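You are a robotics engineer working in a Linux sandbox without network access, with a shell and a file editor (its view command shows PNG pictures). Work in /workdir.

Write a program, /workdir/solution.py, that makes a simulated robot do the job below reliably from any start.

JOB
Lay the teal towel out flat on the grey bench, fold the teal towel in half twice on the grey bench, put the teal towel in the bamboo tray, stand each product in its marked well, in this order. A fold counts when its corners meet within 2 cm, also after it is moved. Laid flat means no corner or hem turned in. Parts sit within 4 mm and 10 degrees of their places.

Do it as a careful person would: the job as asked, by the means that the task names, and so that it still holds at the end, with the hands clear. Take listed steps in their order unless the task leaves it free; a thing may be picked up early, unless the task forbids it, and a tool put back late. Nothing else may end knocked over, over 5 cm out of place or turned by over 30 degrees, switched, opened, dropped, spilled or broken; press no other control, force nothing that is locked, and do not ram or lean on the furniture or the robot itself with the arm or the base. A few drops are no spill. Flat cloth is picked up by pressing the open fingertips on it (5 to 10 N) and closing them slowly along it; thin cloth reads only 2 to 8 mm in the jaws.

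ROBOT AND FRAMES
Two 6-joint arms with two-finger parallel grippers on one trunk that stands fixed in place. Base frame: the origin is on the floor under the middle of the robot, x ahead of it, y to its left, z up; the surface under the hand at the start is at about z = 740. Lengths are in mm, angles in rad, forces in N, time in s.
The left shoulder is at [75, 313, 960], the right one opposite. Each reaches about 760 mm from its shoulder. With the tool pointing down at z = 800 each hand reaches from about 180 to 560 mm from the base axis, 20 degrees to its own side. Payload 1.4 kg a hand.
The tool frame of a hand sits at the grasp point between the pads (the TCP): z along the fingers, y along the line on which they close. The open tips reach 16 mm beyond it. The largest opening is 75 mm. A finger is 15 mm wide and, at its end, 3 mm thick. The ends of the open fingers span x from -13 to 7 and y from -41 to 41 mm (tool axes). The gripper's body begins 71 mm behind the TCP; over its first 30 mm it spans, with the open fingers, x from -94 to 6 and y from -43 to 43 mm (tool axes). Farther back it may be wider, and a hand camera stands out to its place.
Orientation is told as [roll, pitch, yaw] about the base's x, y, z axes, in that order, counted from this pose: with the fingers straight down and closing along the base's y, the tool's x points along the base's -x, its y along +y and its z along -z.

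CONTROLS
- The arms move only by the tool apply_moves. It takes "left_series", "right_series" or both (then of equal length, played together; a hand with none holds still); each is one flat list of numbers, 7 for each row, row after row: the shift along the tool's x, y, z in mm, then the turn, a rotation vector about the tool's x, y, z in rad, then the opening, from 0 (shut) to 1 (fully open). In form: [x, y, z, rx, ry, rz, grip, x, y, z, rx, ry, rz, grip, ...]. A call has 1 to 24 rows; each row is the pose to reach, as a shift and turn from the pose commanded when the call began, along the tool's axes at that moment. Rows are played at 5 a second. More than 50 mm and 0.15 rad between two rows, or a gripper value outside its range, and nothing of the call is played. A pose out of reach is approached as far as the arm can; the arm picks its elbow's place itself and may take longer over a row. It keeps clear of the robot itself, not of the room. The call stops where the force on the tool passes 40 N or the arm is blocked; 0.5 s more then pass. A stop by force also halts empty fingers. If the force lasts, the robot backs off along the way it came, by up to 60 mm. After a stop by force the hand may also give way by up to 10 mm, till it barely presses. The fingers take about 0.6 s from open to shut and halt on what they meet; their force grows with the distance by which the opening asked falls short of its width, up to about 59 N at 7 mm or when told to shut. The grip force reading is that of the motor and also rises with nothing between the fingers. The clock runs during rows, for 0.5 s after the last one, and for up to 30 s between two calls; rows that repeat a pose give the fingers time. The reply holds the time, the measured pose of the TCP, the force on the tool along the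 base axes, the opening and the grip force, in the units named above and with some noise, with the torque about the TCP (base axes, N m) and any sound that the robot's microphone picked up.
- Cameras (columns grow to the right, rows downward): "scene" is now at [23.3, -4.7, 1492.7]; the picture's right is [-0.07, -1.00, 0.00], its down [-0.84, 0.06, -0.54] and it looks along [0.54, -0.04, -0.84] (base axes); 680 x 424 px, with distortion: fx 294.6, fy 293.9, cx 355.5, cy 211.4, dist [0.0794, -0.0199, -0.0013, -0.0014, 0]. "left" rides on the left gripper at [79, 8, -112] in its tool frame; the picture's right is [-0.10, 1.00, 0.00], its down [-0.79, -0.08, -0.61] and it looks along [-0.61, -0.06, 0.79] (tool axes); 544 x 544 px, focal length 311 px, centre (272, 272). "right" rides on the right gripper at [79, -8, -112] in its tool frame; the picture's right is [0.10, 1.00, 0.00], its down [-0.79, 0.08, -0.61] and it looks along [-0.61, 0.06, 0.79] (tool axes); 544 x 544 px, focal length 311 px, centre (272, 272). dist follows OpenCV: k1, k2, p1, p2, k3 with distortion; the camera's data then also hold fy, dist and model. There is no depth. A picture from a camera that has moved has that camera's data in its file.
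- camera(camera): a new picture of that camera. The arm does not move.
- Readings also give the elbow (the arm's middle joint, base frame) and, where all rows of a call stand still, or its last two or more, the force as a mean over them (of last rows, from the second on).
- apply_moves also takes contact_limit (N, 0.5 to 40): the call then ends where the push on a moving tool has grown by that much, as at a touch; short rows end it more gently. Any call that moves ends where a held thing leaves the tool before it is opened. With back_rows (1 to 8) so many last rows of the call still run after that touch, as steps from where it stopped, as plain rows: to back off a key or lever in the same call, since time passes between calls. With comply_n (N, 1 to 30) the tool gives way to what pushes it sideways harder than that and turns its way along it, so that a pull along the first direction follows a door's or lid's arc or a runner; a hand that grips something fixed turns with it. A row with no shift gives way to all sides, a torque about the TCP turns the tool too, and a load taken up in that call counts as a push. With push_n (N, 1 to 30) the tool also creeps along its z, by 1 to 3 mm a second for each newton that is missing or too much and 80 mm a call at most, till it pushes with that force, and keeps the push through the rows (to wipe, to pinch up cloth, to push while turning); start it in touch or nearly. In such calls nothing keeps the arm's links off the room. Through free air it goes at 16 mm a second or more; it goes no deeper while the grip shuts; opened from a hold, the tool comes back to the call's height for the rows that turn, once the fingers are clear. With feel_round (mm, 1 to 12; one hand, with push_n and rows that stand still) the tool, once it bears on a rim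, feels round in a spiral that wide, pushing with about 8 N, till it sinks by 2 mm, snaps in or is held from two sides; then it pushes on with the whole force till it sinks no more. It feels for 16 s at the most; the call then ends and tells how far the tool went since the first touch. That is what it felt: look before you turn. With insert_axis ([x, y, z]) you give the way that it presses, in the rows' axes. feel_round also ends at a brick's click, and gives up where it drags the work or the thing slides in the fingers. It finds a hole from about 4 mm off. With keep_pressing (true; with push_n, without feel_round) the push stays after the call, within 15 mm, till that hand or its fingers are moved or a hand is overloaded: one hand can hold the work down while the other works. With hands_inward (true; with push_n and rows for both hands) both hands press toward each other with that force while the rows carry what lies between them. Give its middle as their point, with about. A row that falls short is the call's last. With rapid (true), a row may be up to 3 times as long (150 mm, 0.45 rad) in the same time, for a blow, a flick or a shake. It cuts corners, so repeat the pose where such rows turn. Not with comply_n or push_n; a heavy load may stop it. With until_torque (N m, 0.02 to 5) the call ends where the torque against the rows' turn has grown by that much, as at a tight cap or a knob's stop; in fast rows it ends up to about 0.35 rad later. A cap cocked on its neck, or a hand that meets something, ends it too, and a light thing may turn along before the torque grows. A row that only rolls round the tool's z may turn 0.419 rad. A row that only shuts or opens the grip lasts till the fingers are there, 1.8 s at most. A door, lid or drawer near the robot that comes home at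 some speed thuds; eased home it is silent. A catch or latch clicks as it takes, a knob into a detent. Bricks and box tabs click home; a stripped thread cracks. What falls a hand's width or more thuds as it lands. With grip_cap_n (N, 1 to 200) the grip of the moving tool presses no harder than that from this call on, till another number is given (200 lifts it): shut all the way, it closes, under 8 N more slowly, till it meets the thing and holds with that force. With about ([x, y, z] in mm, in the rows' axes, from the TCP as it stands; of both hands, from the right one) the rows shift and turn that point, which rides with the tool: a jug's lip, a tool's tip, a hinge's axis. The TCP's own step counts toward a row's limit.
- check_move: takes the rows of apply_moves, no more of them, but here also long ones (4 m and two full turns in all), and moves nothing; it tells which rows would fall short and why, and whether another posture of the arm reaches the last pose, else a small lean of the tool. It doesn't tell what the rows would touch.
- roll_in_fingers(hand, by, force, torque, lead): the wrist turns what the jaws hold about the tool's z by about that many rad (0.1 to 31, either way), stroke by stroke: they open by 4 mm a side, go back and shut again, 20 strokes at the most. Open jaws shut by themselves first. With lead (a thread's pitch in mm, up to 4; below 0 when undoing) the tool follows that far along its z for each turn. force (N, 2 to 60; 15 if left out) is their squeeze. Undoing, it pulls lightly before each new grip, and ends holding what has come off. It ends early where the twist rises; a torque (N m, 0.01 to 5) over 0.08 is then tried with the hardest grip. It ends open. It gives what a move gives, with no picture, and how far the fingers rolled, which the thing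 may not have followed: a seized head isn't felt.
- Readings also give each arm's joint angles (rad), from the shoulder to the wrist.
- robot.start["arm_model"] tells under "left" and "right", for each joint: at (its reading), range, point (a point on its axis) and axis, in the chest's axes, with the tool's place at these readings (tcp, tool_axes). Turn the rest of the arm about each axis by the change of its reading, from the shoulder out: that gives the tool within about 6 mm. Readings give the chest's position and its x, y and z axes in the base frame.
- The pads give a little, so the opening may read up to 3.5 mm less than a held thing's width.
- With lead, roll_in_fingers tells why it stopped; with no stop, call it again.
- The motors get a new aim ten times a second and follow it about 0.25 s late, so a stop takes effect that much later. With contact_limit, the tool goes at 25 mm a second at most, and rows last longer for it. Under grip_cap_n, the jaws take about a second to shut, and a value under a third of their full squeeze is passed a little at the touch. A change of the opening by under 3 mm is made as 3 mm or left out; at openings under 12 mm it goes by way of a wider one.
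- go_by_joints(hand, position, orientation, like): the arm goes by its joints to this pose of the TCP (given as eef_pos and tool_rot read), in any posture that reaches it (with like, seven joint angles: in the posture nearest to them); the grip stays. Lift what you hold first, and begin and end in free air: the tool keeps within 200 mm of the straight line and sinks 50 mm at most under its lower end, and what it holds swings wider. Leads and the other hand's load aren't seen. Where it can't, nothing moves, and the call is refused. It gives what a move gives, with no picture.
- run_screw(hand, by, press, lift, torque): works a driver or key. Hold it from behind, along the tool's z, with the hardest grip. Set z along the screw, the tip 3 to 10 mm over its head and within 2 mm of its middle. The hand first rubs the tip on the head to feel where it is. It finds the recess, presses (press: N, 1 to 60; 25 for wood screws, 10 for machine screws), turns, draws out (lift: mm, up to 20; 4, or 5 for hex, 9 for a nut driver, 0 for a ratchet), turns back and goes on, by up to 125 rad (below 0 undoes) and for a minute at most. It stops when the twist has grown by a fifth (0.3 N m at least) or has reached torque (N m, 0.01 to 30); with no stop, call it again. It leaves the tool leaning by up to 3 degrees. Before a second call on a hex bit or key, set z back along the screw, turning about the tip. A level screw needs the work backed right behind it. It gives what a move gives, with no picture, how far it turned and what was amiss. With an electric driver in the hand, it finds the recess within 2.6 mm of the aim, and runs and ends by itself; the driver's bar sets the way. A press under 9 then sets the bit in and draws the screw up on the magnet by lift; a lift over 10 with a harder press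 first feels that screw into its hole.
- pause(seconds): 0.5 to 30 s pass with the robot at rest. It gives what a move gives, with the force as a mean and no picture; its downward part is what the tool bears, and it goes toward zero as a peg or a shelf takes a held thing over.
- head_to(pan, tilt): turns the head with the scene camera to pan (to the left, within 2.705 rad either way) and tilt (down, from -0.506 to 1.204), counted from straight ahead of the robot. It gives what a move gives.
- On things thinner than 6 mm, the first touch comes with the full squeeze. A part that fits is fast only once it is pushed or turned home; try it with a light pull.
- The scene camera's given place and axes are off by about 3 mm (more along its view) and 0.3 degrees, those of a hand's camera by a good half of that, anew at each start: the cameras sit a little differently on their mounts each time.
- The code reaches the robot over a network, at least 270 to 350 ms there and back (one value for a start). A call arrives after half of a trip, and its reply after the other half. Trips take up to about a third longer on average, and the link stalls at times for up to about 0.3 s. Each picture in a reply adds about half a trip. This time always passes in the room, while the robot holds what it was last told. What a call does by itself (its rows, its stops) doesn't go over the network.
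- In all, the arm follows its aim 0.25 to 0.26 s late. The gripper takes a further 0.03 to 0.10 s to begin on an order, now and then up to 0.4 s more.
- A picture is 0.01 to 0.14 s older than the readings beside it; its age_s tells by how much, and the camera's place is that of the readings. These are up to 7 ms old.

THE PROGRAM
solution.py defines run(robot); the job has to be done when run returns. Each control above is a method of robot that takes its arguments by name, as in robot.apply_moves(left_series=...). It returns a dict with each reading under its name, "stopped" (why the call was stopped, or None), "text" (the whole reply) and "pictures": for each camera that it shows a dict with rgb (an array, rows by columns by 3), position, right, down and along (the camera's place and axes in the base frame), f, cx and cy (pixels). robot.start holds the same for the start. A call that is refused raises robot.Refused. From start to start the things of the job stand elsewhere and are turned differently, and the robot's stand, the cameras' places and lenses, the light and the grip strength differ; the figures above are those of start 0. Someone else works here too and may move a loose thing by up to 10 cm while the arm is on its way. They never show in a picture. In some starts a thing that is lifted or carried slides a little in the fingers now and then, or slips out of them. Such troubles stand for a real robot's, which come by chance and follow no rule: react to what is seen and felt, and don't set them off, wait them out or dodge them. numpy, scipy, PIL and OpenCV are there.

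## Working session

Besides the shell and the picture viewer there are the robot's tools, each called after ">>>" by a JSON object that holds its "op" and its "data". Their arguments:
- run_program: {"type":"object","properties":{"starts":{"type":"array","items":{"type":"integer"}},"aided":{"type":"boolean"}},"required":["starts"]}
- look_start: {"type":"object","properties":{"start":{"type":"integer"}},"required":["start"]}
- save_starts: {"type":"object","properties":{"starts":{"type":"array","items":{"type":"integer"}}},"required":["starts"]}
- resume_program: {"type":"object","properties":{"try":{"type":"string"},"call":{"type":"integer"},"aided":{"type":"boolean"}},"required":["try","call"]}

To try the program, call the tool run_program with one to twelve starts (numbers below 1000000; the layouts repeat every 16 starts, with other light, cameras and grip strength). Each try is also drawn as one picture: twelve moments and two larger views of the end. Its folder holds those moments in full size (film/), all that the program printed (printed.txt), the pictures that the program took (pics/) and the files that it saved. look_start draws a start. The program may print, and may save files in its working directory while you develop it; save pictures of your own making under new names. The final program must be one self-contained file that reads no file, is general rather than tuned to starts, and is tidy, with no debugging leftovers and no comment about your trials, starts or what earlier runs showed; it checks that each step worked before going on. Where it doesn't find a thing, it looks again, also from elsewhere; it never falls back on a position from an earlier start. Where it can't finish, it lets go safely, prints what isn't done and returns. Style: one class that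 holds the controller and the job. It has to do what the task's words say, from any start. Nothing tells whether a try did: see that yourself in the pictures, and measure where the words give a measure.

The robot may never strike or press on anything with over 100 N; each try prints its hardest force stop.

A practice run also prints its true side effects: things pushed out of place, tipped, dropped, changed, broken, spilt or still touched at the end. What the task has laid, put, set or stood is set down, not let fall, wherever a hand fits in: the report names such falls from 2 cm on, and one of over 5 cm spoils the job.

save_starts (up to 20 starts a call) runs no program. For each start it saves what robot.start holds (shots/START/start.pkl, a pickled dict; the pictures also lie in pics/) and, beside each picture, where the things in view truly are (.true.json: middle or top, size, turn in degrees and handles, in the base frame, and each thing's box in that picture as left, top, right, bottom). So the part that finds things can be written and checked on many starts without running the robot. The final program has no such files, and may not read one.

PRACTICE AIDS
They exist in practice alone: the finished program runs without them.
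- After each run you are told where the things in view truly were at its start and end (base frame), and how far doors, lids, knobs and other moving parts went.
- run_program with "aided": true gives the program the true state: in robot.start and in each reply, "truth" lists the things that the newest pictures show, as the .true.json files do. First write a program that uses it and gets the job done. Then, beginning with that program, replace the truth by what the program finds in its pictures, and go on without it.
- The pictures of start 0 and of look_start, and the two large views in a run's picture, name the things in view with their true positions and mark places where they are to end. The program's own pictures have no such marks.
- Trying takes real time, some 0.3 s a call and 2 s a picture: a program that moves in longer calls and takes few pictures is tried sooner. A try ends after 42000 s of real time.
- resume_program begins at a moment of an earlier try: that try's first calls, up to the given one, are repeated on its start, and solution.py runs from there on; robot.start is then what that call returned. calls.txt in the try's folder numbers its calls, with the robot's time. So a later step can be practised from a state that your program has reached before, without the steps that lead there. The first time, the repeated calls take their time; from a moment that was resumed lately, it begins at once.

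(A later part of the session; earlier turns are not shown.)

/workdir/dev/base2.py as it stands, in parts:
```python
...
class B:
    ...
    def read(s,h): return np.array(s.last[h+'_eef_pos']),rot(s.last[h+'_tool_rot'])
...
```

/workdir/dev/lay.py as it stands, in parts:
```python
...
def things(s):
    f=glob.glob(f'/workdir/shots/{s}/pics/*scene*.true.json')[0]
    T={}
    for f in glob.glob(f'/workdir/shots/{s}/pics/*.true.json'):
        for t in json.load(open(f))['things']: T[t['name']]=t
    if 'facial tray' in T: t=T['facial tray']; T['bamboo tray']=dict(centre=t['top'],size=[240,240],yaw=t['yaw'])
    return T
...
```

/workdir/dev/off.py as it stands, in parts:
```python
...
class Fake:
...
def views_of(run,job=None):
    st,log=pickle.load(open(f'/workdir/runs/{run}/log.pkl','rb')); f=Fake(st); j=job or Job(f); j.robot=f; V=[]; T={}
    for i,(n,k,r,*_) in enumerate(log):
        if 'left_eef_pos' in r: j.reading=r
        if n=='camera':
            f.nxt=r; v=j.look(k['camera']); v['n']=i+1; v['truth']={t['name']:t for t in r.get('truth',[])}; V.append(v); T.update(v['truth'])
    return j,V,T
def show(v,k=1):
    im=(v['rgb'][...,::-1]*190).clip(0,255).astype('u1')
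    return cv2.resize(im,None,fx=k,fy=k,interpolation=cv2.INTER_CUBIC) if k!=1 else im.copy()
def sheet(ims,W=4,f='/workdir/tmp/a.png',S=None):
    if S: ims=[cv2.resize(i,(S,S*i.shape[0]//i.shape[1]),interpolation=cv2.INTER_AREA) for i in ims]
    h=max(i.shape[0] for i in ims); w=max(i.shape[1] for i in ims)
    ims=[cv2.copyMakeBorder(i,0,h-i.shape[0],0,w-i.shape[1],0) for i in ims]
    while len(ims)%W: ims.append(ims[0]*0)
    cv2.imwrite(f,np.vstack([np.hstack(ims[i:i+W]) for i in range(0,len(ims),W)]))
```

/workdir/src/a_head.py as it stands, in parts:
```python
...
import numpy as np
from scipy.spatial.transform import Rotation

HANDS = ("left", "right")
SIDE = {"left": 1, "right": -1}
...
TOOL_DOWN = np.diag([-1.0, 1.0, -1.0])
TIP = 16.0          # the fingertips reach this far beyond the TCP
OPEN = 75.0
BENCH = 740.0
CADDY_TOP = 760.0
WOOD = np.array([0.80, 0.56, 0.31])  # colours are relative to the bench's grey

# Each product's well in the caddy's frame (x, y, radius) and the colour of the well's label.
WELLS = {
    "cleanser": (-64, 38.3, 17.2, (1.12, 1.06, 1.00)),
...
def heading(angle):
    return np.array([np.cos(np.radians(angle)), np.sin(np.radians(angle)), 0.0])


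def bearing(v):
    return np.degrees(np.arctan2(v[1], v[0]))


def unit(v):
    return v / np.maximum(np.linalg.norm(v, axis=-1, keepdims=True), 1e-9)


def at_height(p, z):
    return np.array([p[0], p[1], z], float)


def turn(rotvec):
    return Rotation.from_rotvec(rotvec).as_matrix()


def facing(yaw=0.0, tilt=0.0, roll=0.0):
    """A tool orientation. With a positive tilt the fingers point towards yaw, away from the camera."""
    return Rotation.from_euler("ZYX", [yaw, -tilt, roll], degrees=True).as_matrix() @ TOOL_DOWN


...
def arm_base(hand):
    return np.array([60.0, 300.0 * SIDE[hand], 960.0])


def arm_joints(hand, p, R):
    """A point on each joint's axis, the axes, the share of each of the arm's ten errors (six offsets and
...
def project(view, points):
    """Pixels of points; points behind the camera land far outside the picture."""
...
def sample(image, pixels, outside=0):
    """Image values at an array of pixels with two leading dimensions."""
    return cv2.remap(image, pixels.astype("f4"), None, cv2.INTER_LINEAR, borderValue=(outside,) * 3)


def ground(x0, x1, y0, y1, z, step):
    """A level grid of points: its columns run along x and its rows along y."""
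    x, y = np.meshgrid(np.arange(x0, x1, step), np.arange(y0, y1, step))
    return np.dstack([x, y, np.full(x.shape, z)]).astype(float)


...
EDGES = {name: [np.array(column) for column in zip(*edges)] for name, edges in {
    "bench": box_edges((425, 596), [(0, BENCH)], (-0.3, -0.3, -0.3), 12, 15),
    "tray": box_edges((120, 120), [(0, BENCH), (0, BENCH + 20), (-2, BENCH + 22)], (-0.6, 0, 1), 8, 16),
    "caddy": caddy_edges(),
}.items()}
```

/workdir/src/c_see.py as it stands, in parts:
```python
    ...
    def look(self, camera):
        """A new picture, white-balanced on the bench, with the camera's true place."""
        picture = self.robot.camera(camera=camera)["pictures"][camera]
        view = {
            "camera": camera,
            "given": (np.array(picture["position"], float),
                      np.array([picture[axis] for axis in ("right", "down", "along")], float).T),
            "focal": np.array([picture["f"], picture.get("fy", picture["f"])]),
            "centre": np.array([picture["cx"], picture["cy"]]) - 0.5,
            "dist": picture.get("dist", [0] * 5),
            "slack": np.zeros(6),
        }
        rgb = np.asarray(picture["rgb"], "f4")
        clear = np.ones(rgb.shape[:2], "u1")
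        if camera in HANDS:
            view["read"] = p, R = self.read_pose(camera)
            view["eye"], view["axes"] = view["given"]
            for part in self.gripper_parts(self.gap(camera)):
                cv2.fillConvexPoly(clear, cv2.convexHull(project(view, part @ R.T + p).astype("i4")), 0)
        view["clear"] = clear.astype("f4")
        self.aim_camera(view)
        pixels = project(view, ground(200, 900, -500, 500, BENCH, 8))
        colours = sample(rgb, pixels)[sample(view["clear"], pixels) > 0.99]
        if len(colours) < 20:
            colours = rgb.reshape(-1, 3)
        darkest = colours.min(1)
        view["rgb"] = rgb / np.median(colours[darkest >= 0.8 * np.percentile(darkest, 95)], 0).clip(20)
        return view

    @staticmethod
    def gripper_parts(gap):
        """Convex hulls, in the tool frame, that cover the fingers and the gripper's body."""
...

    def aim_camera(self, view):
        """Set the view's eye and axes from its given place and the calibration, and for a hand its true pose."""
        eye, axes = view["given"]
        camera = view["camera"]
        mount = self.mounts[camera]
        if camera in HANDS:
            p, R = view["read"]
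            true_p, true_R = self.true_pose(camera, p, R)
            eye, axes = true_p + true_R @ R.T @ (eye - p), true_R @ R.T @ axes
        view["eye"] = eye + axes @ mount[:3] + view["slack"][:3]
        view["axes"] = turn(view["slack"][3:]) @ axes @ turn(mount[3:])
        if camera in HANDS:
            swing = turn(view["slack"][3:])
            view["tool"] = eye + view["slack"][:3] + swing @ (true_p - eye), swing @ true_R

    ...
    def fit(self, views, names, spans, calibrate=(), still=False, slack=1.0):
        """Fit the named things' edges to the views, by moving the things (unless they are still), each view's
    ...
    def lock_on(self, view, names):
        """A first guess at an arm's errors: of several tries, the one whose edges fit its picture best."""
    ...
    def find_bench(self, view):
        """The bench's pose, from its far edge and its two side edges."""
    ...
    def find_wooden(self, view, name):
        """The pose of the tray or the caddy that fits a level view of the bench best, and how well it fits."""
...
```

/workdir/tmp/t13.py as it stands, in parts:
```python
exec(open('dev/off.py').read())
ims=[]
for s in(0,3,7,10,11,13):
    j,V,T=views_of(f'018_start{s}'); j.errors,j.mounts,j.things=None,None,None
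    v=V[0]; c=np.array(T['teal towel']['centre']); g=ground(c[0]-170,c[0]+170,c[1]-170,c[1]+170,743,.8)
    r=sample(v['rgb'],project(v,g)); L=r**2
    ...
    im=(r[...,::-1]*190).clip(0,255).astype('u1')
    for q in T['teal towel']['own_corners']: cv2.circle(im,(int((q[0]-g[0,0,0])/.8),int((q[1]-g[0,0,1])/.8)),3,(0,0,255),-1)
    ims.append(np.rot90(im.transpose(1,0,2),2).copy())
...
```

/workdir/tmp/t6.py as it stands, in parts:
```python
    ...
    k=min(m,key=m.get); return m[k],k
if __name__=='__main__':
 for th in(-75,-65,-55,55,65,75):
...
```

View /workdir/tmp/a.png

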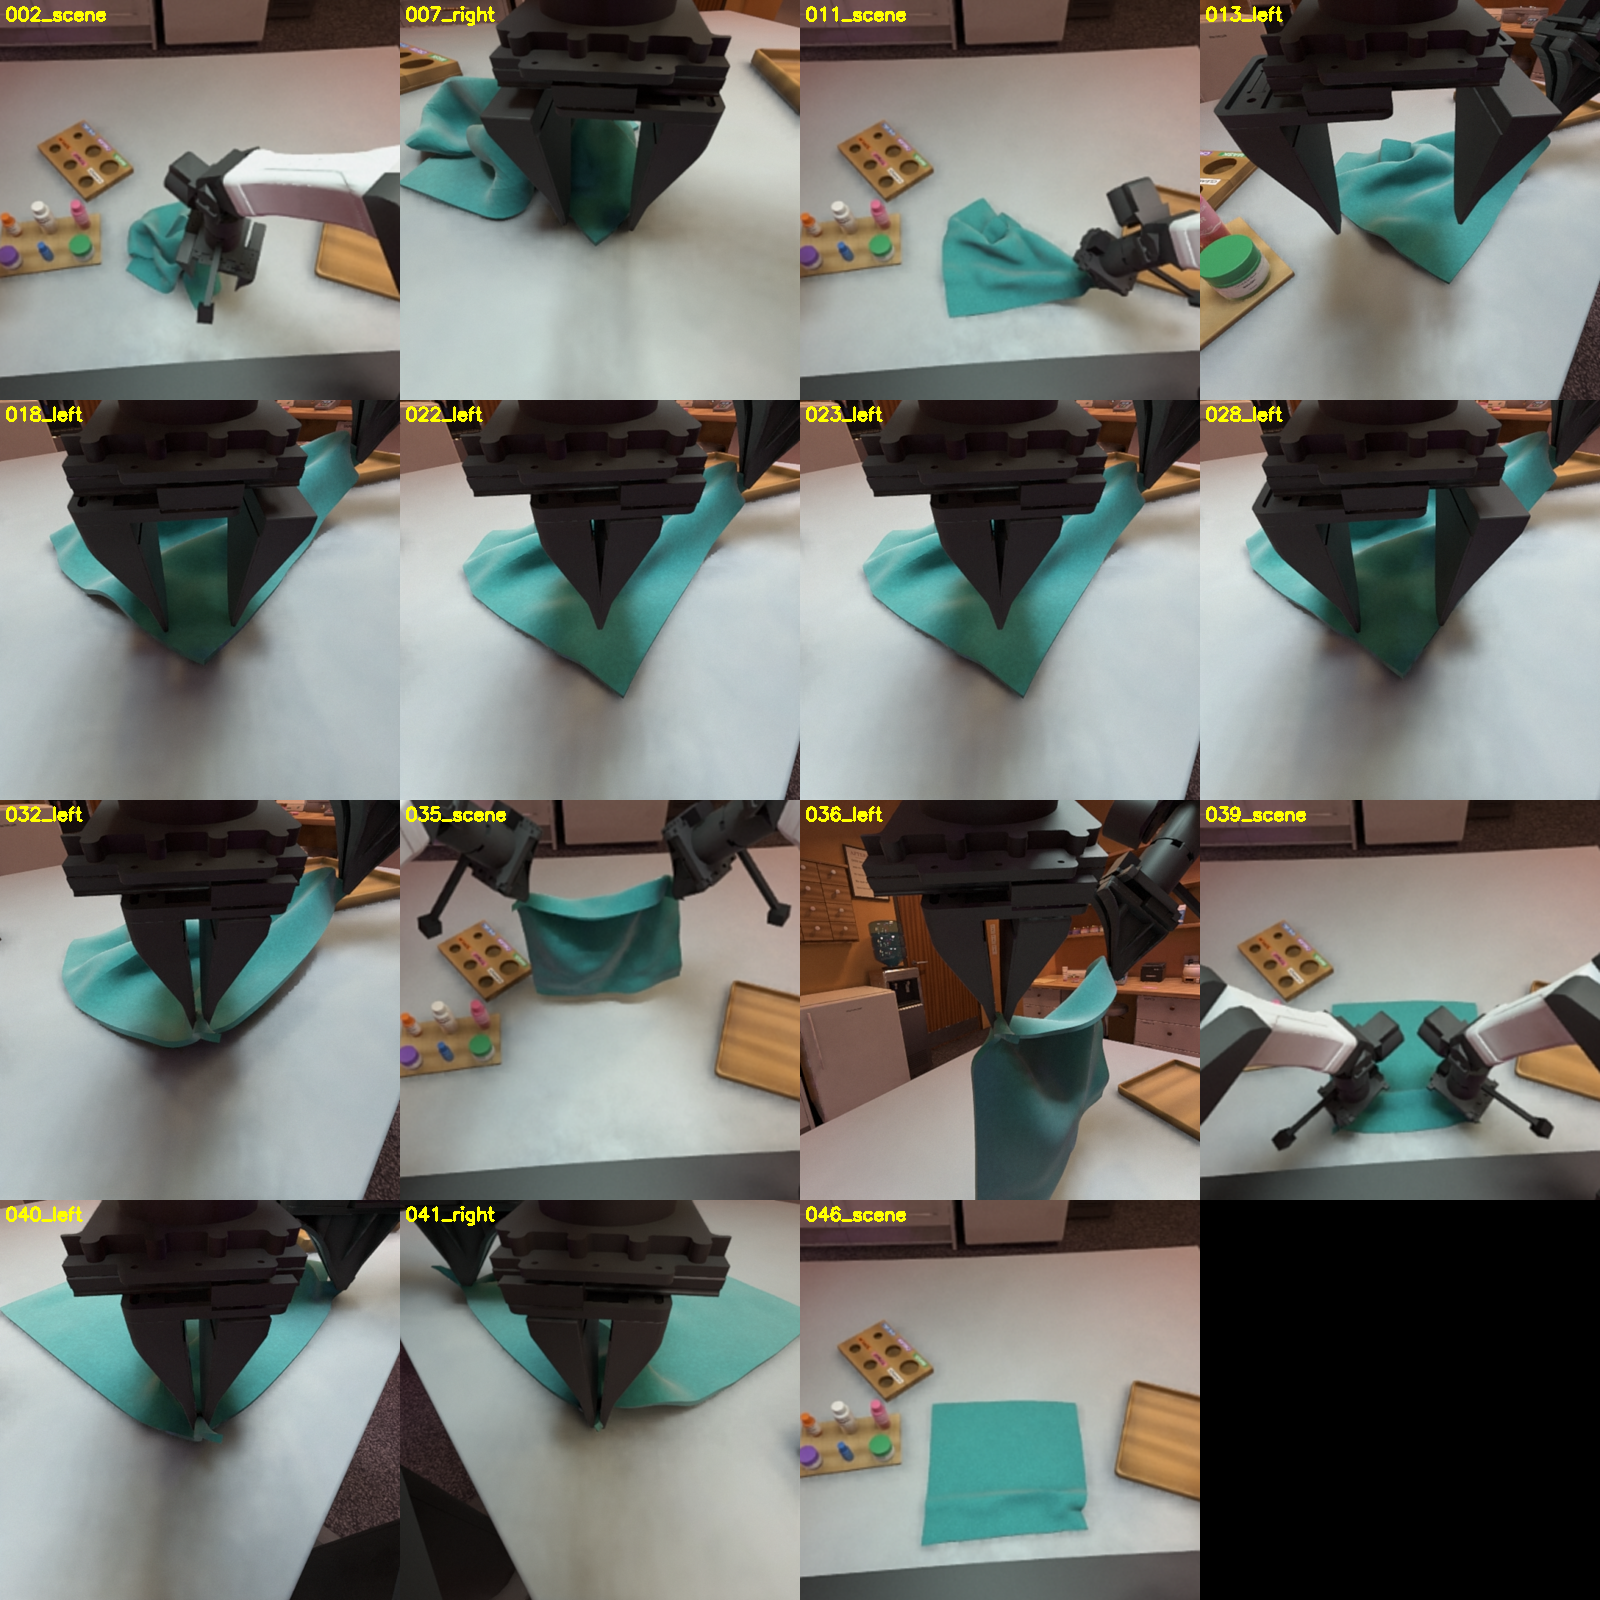

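```bash
cd /workdir; cat > src/b_arm.py <<'E'

class Unfinished(Exception):
    """A step of the job can't be completed."""


class Job:
    """The controller of the two arms and the job that it does."""

    def __init__(self, robot):
        self.robot = robot
        self.reading = robot.start
        self.errors = {hand: np.zeros(10) for hand in HANDS}  # of the joints' readings, see arm_joints
        self.mounts = {camera: np.zeros(6) for camera in HANDS + ("scene",)}
        self.sent = {hand: self.read_pose(hand) for hand in HANDS}  # the commanded poses, in the readings' terms
        self.opening = {hand: self.gap(hand) for hand in HANDS}
        self.things = {}    # name: (x, y, yaw)
        self.products = {}  # name: (foot, axis), as last seen
        self.lane = 0.0     # y of the middle of the free strip of bench in front of the robot

    # -------------------------------------------------------------- poses

    def read_pose(self, hand):
        angles = self.reading[hand + "_tool_rot"]
        return np.array(self.reading[hand + "_eef_pos"]), Rotation.from_euler("xyz", angles).as_matrix() @ TOOL_DOWN

    def true_pose(self, hand, p, R):
        """Where the tool truly is when it reads as (p, R)."""
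        pivots, axes, shares, _ = arm_joints(hand, p, R)
        for pivot, swing in zip(pivots[::-1], turn(axes * (shares @ self.errors[hand])[:, None])[::-1]):
            p, R = pivot + swing @ (p - pivot), swing @ R
        return p, R

    def as_read(self, hand, p, R):
        """How the tool reads when it truly is at (p, R)."""
        read_p, read_R = p, R
        for _ in range(4):
            true_p, true_R = self.true_pose(hand, read_p, read_R)
            read_p, read_R = read_p + p - true_p, R @ true_R.T @ read_R
        return read_p, read_R

    def pose(self, hand):
        return self.true_pose(hand, *self.read_pose(hand))

    def aim(self, hand, shift=(0, 0, 0)):
        """The commanded pose, shifted."""
        p, R = self.true_pose(hand, *self.sent[hand])
        return p + shift, R

    def tips(self, hand):
        p, R = self.pose(hand)
        return p + TIP * R[:, 2]

    def gap(self, hand):
        return self.reading[hand + "_finger_gap"]

    def room(self, hand, p, R):
        """How well a pose keeps clear of the joint limits, the robot's deck and the bench; below zero it doesn't."""
        balls, radii = BALLS[:, :3] @ R.T + p, BALLS[:, 3]
        deck = np.maximum(balls[:, 0] - DECK[0], balls[:, 2] - DECK[1]) - radii
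        return min(arm_joints(hand, *self.as_read(hand, p, R))[3], deck.min() / 2, (balls[:, 2] - radii - BENCH).min())

    # -------------------------------------------------------------- moving

    def play(self, rows, **options):
        """Play each hand's rows of (position, rotation, opening in mm). Tells whether they all ran."""
        for first in range(0, len(next(iter(rows.values()))), 24):
            series = {}
            for hand, own in rows.items():
                origin, frame = self.sent[hand]
                numbers = series[hand + "_series"] = []
                for p, R, self.opening[hand] in own[first:first + 24]:
                    p, R = self.sent[hand] = self.as_read(hand, p, R)
                    numbers += np.r_[(p - origin) @ frame, rotvec(frame.T @ R), self.opening[hand] / OPEN].tolist()
            self.reading = self.robot.apply_moves(**series, **options)
            ran = not self.reading["stopped"] and "out of reach" not in self.reading["text"]
            if not ran or "push_n" in options:
                self.sent.update({hand: self.read_pose(hand) for hand in rows})
            if not ran:
                return False
        return True

    def move(self, paths, step=40, opening=None, rest=1, **options):
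        """Move the hands together, each through its list of poses, in rows of at most step mm."""
        rows = {hand: [self.aim(hand)] for hand in paths}
        for poses in zip(*paths.values()):
            legs = {hand: (*rows[hand][-1], p - rows[hand][-1][0], rotvec(R @ rows[hand][-1][1].T))
                    for hand, (p, R) in zip(paths, poses)}
            count = 1 + int(max(max(np.linalg.norm(shift) / step, np.linalg.norm(swing) / 0.13)
                                for _, _, shift, swing in legs.values()))
            for hand, (p, R, shift, swing) in legs.items():
                rows[hand] += [(p + shift * i / count, turn(swing * i / count) @ R) for i in range(1, count + 1)]
        return self.play({hand: [(*pose, self.opening[hand] if opening is None else opening)
                                 for pose in own[1:] + own[-1:] * rest] for hand, own in rows.items()}, **options)

    def shift(self, hands, by, **options):
        return self.move({hand: [self.aim(hand, by)] for hand in hands}, **options)

    def travel(self, poses, **options):
        """Take the hands to these poses by a way that passes over everything on the bench."""
        paths = {}
        for hand, (p, R) in poses.items():
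            start, start_R = self.aim(hand)
            middle = at_height((start + p) / 2, max(SAFE, (start[2] + p[2]) / 2))
            middle_R = turn(rotvec(R @ start_R.T) / 2) @ start_R
            if self.room(hand, middle, middle_R) < 0:
                middle_R = self.easy(hand, middle)[1]
            paths[hand] = [(at_height(start, max(start[2], SAFE)), start_R), (middle, middle_R),
                           (at_height(p, max(p[2], SAFE)), R), (p, R)]
        return self.move(paths, **options)

    def easy(self, hand, p):
        """A comfortable pose at p."""
        out = p - arm_base(hand)
        return np.asarray(p, float), facing(bearing(out), np.clip((np.hypot(*out[:2]) - 380) / 5, 0, 60))

    def park(self, hands=HANDS):
        """Move the hands out of the scene camera's view of the bench."""
        self.travel({hand: (np.array([260, 470 * SIDE[hand], 960]), facing()) for hand in hands}, step=46)

E
python3 - <<'E'
a=open('/workdir/src/a_head.py').read()
a=a.replace('''BENCH = 740.0
''','''BENCH = 740.0
CLOTH = 745.0       # the top of one layer of towel
SAFE = 890.0        # a TCP this high passes over the tallest product
DECK = (155, 865)   # the robot's own deck ends at this x and this z
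TOWEL = 315.0
''').replace('''# Each product's well''','''# Balls (x, y, z, radius) in the tool frame that cover the camera, the wrist and the gripper's body.
BALLS = np.array([[92, 0, -115, 20], [-44, 0, -166, 50], [-44, 0, -120, 45],
                  [0, 30, -85, 25], [0, -30, -85, 25], [-80, 30, -85, 25], [-80, -30, -85, 25]])

# Each product's well''').replace('''def turn(rotvec):
    return Rotation.from_rotvec(rotvec).as_matrix()
''','''def turn(vector):
    return Rotation.from_rotvec(vector).as_matrix()


def rotvec(R):
    return Rotation.from_matrix(R).as_rotvec()


def wrapped(angle):
    return (angle + 180) % 360 - 180
''')
a=a.rstrip('\n')+'\n\n'
open('/workdir/src/a_head.py','w').write(a)
c=open('/workdir/src/c_see.py').read()
old=c[c.index('        if camera in HANDS:\n            view["read"]'):c.index('        pixels = project(view, ground(200')]
c=c.replace(old,'''        if camera in HANDS:
            view["read"] = self.read_pose(camera)
        self.aim_camera(view)
        for hand in HANDS:
            for part in self.arm_parts(hand, hand == camera):
                if hand == camera or ((part - view["eye"]) @ view["axes"][:, 2]).min() > 20:
                    cv2.fillConvexPoly(clear, cv2.convexHull(project(view, part).astype("i4")), 0)
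        view["clear"] = clear.astype("f4")
''')
old=c[c.index('    @staticmethod\n    def gripper_parts'):c.index('    def aim_camera')]
c=c.replace(old,'''    def arm_parts(self, hand, own_view):
        """Points whose convex hulls cover the arm; for its own camera only the gripper."""
        p, R = self.pose(hand)
        half = self.gap(hand) / 2
        parts = [[(x, y, z) for x in (12, -96) for y in (-46, 46) for z in (-66, -130)]]
        for side in (-1, 1):
            parts.append([(x, side * (half + y), 17) for x in (6, -8) for y in (-2, 4)]
                         + [(x, side * (half + y), z) for x in (12, -82) for y in (-2, 27) for z in (-48, -72)])
        parts = [np.array(part) @ R.T + p for part in parts]
        if not own_view:
            joints = [*arm_joints(hand, p, R)[0][1:5], R @ [-44, 0, -110] + p]
            links = [(*pair, 48) for pair in zip(joints, joints[1:])] + [(joints[3], R @ [92, 0, -115] + p, 24)]
            ball = unit(np.indices((3, 3, 3)).reshape(3, -1).T - 1.0)
            parts += [np.r_[a + radius * ball, b + radius * ball] for a, b, radius in links]
        return parts

''')
c+='''    # -------------------------------------------------------------- calibrating

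    def viewpoint(self, hand, target, distance, yaw=0, tilt=20, roll=0):
        """A pose from which the hand's camera sees the target clear of the fingers; yaw counts from the arm."""
        R = facing(bearing(target - arm_base(hand)) + yaw, tilt, roll)
        return target - R @ (distance * np.array([-0.22, 0, 0.975]) + [79, 8 * SIDE[hand], -112]), R

    def survey(self):
        """Find the bench, the tray and the caddy in the scene camera's picture."""
        view = self.look("scene")
        self.things.setdefault("bench", self.find_bench(view))
        for name in ("tray", "caddy"):
            self.things[name], score = self.find_wooden(view, name)
            if score < 0.3:
                raise Unfinished(f"the {name} isn't to be seen")
        self.fit([view], FURNITURE, (4, 4, 2))
        return view

    def calibrate(self):
        """Measure both arms' errors and the cameras' mounts from a few pictures of the furniture."""
        self.park()
        views = [self.survey()]
        targets = {"left": at_height(self.things["caddy"], 760), "right": at_height(self.things["tray"], 760)}
        angles = {"left": [(340, 0, 35, 0), (280, -60, 20, 30), (280, 60, 20, -30)],
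                  "right": [(330, 0, 10, 0), (300, 80, 10, -20), (320, -40, 20, 20)]}
        for i in range(3):
            self.travel({hand: self.viewpoint(hand, targets[hand], *angles[hand][i]) for hand in HANDS})
            for hand in HANDS:
                views.append(self.look(hand))
                if i == 0:
                    self.lock_on(views[-1], FURNITURE)
        return self.fit(views, FURNITURE, (14, 8, 5, 3, 2, 2), HANDS + ("scene",))

'''
open('/workdir/src/c_see.py','w').write(c)
a=open('/workdir/src/a_head.py').read()
a=a.replace('}.items()}\n','}.items()}\nFURNITURE = list(EDGES)\n')
open('/workdir/src/a_head.py','w').write(a)
E
cat > src/d_towel.py <<'E'
    # -------------------------------------------------------------- seeing the towel

    def towel_outline(self, view, z=CLOTH - 1):
        """The towel's outline at height z, anticlockwise in steps of 1 mm, and which of it is in plain view."""
        light = cv2.GaussianBlur(view["rgb"], (0, 0), 0.7) ** 2
        grid = ground(160, 900, -680, 520, z, 1.0)
        pixels = project(view, grid)
        red, green, blue = np.moveaxis(sample(light, pixels), -1, 0)
        clear = sample(view["clear"], pixels) > 0.99
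        teal = (green > 1.75 * red + 0.01) & (blue > 0.7 * green) & (blue < 1.4 * green) & clear
        teal = cv2.morphologyEx(teal.astype("u1"), cv2.MORPH_OPEN, np.ones((3, 3)))
        outlines = cv2.findContours(teal, cv2.RETR_EXTERNAL, cv2.CHAIN_APPROX_NONE)[0]
        if not outlines or max(map(cv2.contourArea, outlines)) < 400:
            return None, None
        cells = max(outlines, key=cv2.contourArea)[::-1, 0]
        plain = cv2.erode(clear.astype("u1"), np.ones((7, 7)))[cells[:, 1], cells[:, 0]]
        points = gaussian_filter1d(grid[cells[:, 1], cells[:, 0]], 1.5, axis=0, mode="wrap")
        run = np.r_[0, np.linalg.norm(np.diff(points, axis=0), axis=1).cumsum()]
        steps = np.arange(0, run[-1])
        return np.array([np.interp(steps, run, column) for column in points.T]).T, np.interp(steps, run, plain) > 0.5

    def towel_corners(self, view, z=CLOTH - 1):
        """The outline's corners as (point, inward bearing, merit), the most like a free corner of the towel first."""
        outline, plain = self.towel_outline(view, z)
        if outline is None:
            return []
        ahead, behind = (unit(np.roll(outline, n, 0) - outline) for n in (-18, 18))
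        bend = np.degrees(np.arctan2(np.cross(ahead, behind)[:, 2], (ahead * behind).sum(1))) % 360
        corners = []
        for i in np.flatnonzero((bend == minimum_filter1d(bend, 25, mode="wrap")) & (bend < 140)):
            sides, lengths = [], []
            for way in (1, -1):
                index = (i + way * np.arange(5, 70)) % len(outline)
                seen = outline[index[:np.r_[plain[index], False].argmin()]]
                if len(seen) >= 10:
                    middle = seen[:20].mean(0)
                    along = np.linalg.svd(seen[:20] - middle)[2][0]
                    along *= np.sign(along @ (middle - outline[i]))
                    sides.append((middle, along))
                    lengths.append(np.r_[abs(np.cross(along, seen - middle)[:, 2]) < 3, False].argmin())
            if len(sides) == 2:
                (a, u), (b, v) = sides
                angle = (bearing(v) - bearing(u)) % 360
                point = a + u * np.cross(b - a, v)[2] / np.cross(u, v)[2] if 30 < angle < 150 else outline[i]
                blunt = np.linalg.norm(outline - point, axis=1).min()
                merit = min(lengths) / 2 - 0.7 * max(0, abs(angle - 90) - 8) - 5 * max(0, blunt - 3)
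                corners.append((point if blunt < 8 else outline[i], bearing(u) + angle / 2, merit))
        return sorted(corners, key=lambda corner: -corner[2])

E
sed -i 's/^from scipy.spatial.transform/from scipy.ndimage import gaussian_filter1d, minimum_filter1d\nfrom scipy.spatial.transform/' src/a_head.py
python3 - <<'E'
o=open('/workdir/dev/off.py').read()
o=o.replace("j=job or Job(f);","j=job or Job(f if 'left_eef_pos' in st else Fake(next(q[2] for q in log if 'left_eef_pos' in q[2])));")
open('/workdir/dev/off.py','w').write(o)
E
cat > tmp/t14.py <<'E'
exec(open('dev/off.py').read())
ims=[]
def draw(j,v):
    t=time.time(); o,pl=j.towel_outline(v); C=j.towel_corners(v)
    if o is None: return
    c=o.mean(0); g=ground(c[0]-220,c[0]+220,c[1]-220,c[1]+220,744,1); im=(sample(v['rgb'],project(v,g))[...,::-1]*190).clip(0,255).astype('u1')
    im=np.rot90(im.transpose(1,0,2),2).copy(); px=lambda q:(int(439-(q[1]-g[0,0,1])),int(439-(q[0]-g[0,0,0])))
    for q,k in zip(o[::3],pl[::3]): cv2.circle(im,px(q),0,(0,255,255) if k else (255,0,0),-1)
    for q,a,m in C: cv2.line(im,px(q),px(q+30*heading(a)),(0,0,255),1); cv2.putText(im,'%d'%m,px(q),0,.5,(0,0,255),1)
    ims.append(im); print(v['camera'],round(time.time()-t,2),[(q[:2].round().tolist(),round(a),round(m)) for q,a,m in C[:4]],[q[:2] for q in v['truth']['teal towel']['own_corners']])
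if __name__=='__main__':
  for s in(0,3,7,13):
    j,V,T=views_of(f'018_start{s}'); draw(j,V[0])
  j,V,T=views_of('010_start0')
  for i in(2,3,4,7,-1): draw(j,V[i])
  for r in('011','013','015'):
    j,V,T=views_of(r+'_start0'); draw(j,V[-1])
  sheet(ims,4,S=400)
E
python3 tmp/t14.py
```

```text
scene 0.19 [([274.0, -25.0], -17, 23), ([366.0, 108.0], -78, 10), ([308.0, 24.0], 16, 9), ([310.0, -77.0], 62, 4)] [[280.0, -23.0], [403.0, -98.0], [526.0, -28.0], [370.0, 110.0]]
scene 0.12 [([281.0, -21.0], -18, 18), ([373.0, 112.0], -76, 9), ([316.0, 26.0], 19, 5), ([408.0, -99.0], 70, 4)] [[280.0, -23.0], [403.0, -98.0], [526.0, -28.0], [370.0, 110.0]]
scene 0.11 [([282.0, -26.0], -17, 20), ([373.0, 107.0], -75, 7), ([316.0, 21.0], 21, 6), ([321.0, -80.0], 67, -1)] [[280.0, -23.0], [403.0, -98.0], [526.0, -28.0], [370.0, 110.0]]
scene 0.11 [([277.0, 74.0], -17, 16), ([369.0, 208.0], -77, 9), ([312.0, 121.0], 21, 5), ([404.0, -2.0], 71, 1)] [[280.0, 77.0], [403.0, 2.0], [526.0, 72.0], [370.0, 210.0]]
scene 0.11 [([267.0, 62.0], -40, 25), ([532.0, -15.0], 165, 16)] [[287.0, -223.0], [401.0, -109.0], [537.0, -12.0], [272.0, 63.0]]
left 0.12 [([273.0, 68.0], -43, 18), ([308.0, 71.0], -134, 11), ([382.0, 78.0], -45, 10), ([344.0, 64.0], -70, 10)] [[287.0, -223.0], [401.0, -109.0], [537.0, -12.0], [272.0, 63.0]]
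left 0.11 [] [[287.0, -223.0], [401.0, -109.0], [537.0, -12.0], [272.0, 63.0]]
left 0.11 [] [[286.0, -223.0], [400.0, -109.0], [538.0, -1.0], [258.0, 61.0]]
scene 0.11 [([503.0, -218.0], 128, 31), ([523.0, 97.0], 224, 29), ([218.0, 113.0], -46, 21), ([228.0, -192.0], 51, 13)] [[233.0, -188.0], [510.0, -215.0], [527.0, 100.0], [223.0, 113.0]]
scene 0.11 [([195.0, 113.0], -45, 32), ([505.0, -207.0], 133, 32), ([508.0, 107.0], 227, 29), ([197.0, -193.0], 45, 18)] [[202.0, -189.0], [511.0, -205.0], [512.0, 110.0], [199.0, 115.0]]
scene 0.11 [([447.0, 105.0], 223, 32), ([288.0, 106.0], -43, 32), ([434.0, -208.0], 130, 15), ([289.0, -212.0], 50, 14)] [[427.0, -206.0], [438.0, -205.0], [447.0, 107.0], [440.0, 109.0]]
scene 0.11 [([421.0, 3.0], -122, 16), ([304.0, -186.0], 63, 7), ([265.0, -24.0], -43, 5), ([449.0, -141.0], 165, -3)] [[396.0, -24.0], [406.0, -49.0], [415.0, 5.0], [395.0, -6.0]]
```

View /workdir/tmp/a.png

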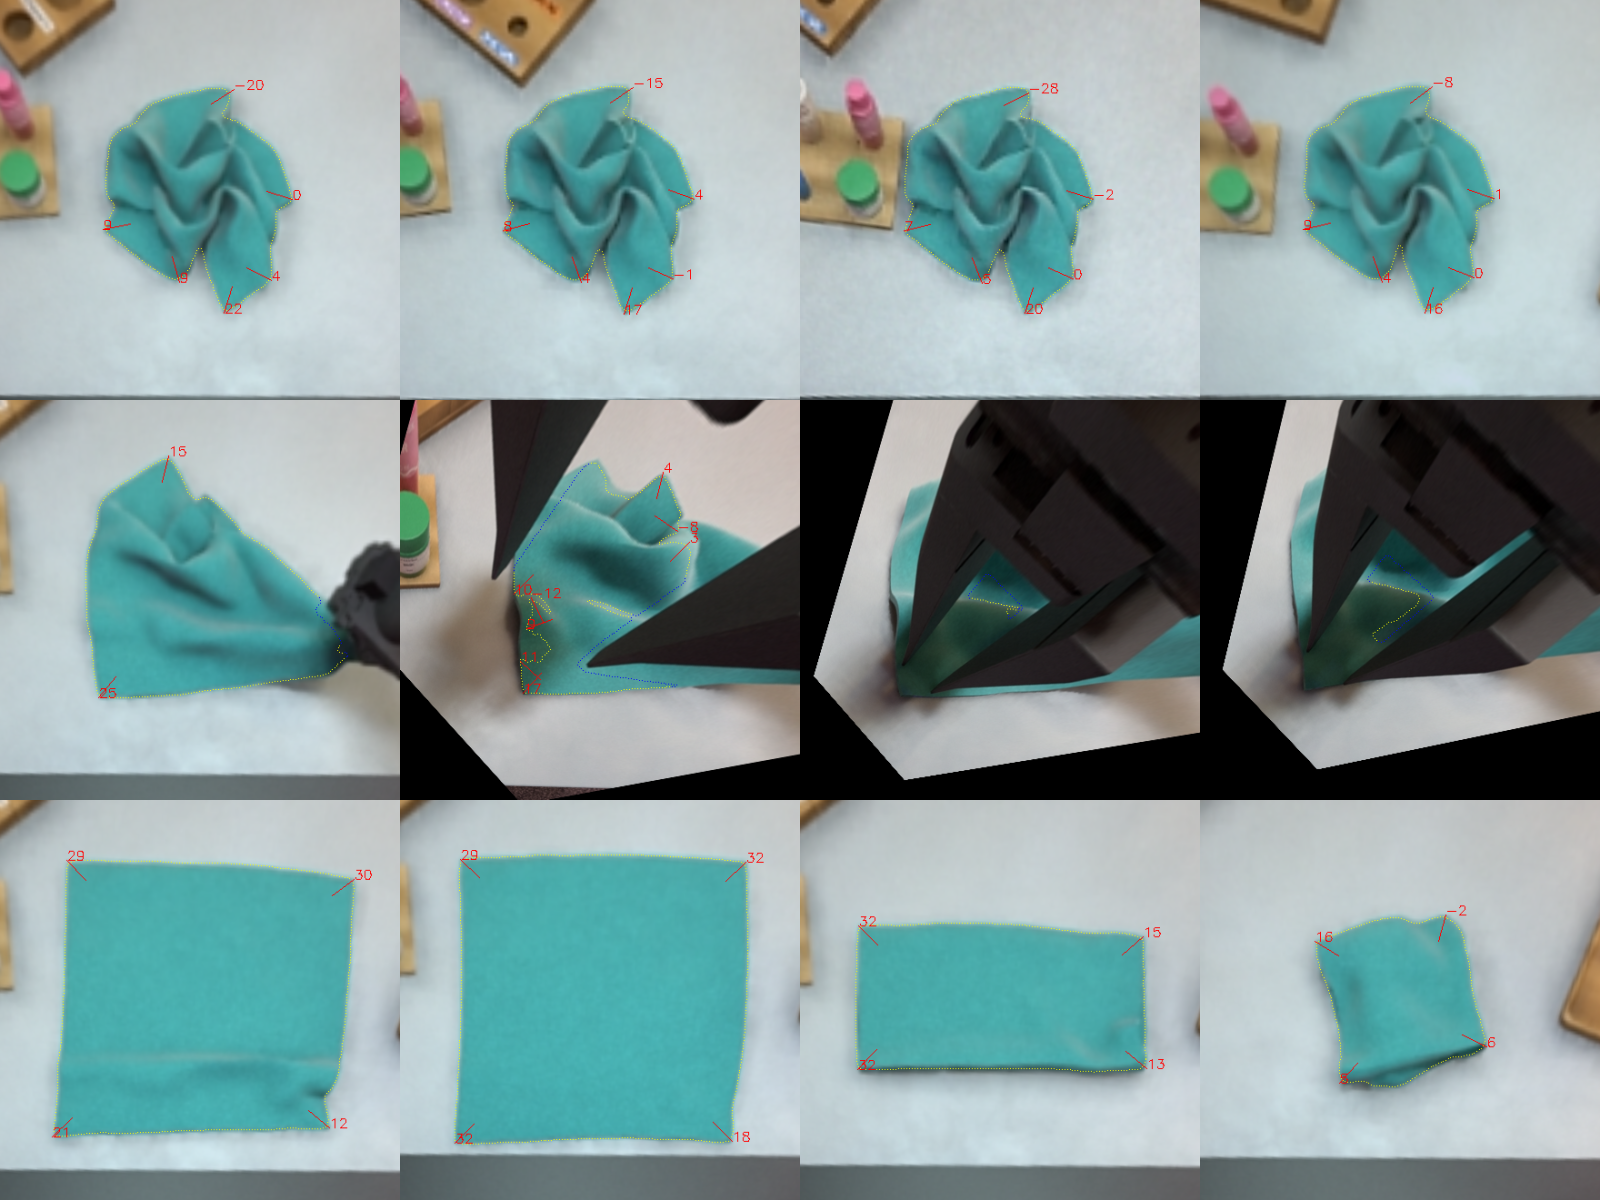

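```bash
cd /workdir; cat > tmp/t15.py <<'E'
exec(open('dev/off.py').read())
ims=[]
for run,idx in(('010_start0',(1,3,4,7)),('013_start0',(1,2)),('016_start0',(1,)),('014_start0',(1,))):
  j,V,T=views_of(run)
  for i in idx:
    v=V[i]; L=cv2.GaussianBlur(v['rgb'],(0,0),1)**2+.003; r,g,b=np.moveaxis(L,-1,0)
    a=np.log(g/r); c=np.log(b/g)
    m=(a>.5); 
    print(run,i,[(lo,np.percentile(a[k],[5,50]),np.percentile(c[k],[2,50,98])) for lo,hi in((.02,.06),(.06,.15),(.15,1)) for k in[m&(g>lo)&(g<hi)&(v['clear']>.5)] if k.sum()>50])
    im=show(v); ims.append(im[:400]); q=cv2.applyColorMap(((a+.5)*110).clip(0,255).astype('u1'),cv2.COLORMAP_JET); q[v['clear']<.5]//=2; ims.append(q[:400])
sheet(ims,4,S=400)
E
python3 tmp/t15.py | sed 's/array//g'
```

```text
010_start0 1 [(0.02, ([0.98, 1.31]), ([-0.54, -0.3 ,  0.13])), (0.06, ([0.77, 1.26]), ([-0.55, -0.38,  0.11])), (0.15, ([0.63, 1.07]), ([-0.38,  0.01,  0.05]))]
010_start0 3 [(0.06, ([0.63, 1.71]), ([-0.67, -0.03,  0.02])), (0.15, ([0.69, 1.35]), ([-0.95, -0.07,  0.01]))]
010_start0 4 [(0.02, ([0.59, 1.13]), ([-0.57, -0.46, -0.07])), (0.06, ([0.81, 1.06]), ([-0.55, -0.43, -0.04])), (0.15, ([0.55, 0.91]), ([-0.45, -0.05,  0.02]))]
010_start0 7 [(0.02, ([0.66, 1.11]), ([-0.53, -0.3 , -0.05])), (0.06, ([0.81, 1.03]), ([-0.55, -0.43, -0.06])), (0.15, ([0.55, 0.89]), ([-0.44, -0.04,  0.01]))]
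013_start0 1 [(0.02, ([1.07, 1.19]), ([-0.61, -0.25, -0.1 ])), (0.06, ([0.69, 1.05]), ([-0.57, -0.36, -0.  ])), (0.15, ([0.83, 1.23]), ([-0.82, -0.02,  0.04]))]
013_start0 2 [(0.02, ([0.73, 0.8 ]), ([-0.19, -0.03,  0.04])), (0.06, ([0.8 , 0.96]), ([-0.45, -0.3 , -0.  ])), (0.15, ([0.83, 1.23]), ([-0.35, -0.03,  0.02]))]Traceback (most recent call last):
  File "/workdir/tmp/t15.py", line 4, in <module>
    j,V,T=views_of(run)
          ~~~~~~~~^^^^^
  File "<string>", line 10, in views_of
FileNotFoundError: [Errno 2] No such file or directory: '/workdir/runs/016_start0/log.pkl'
```

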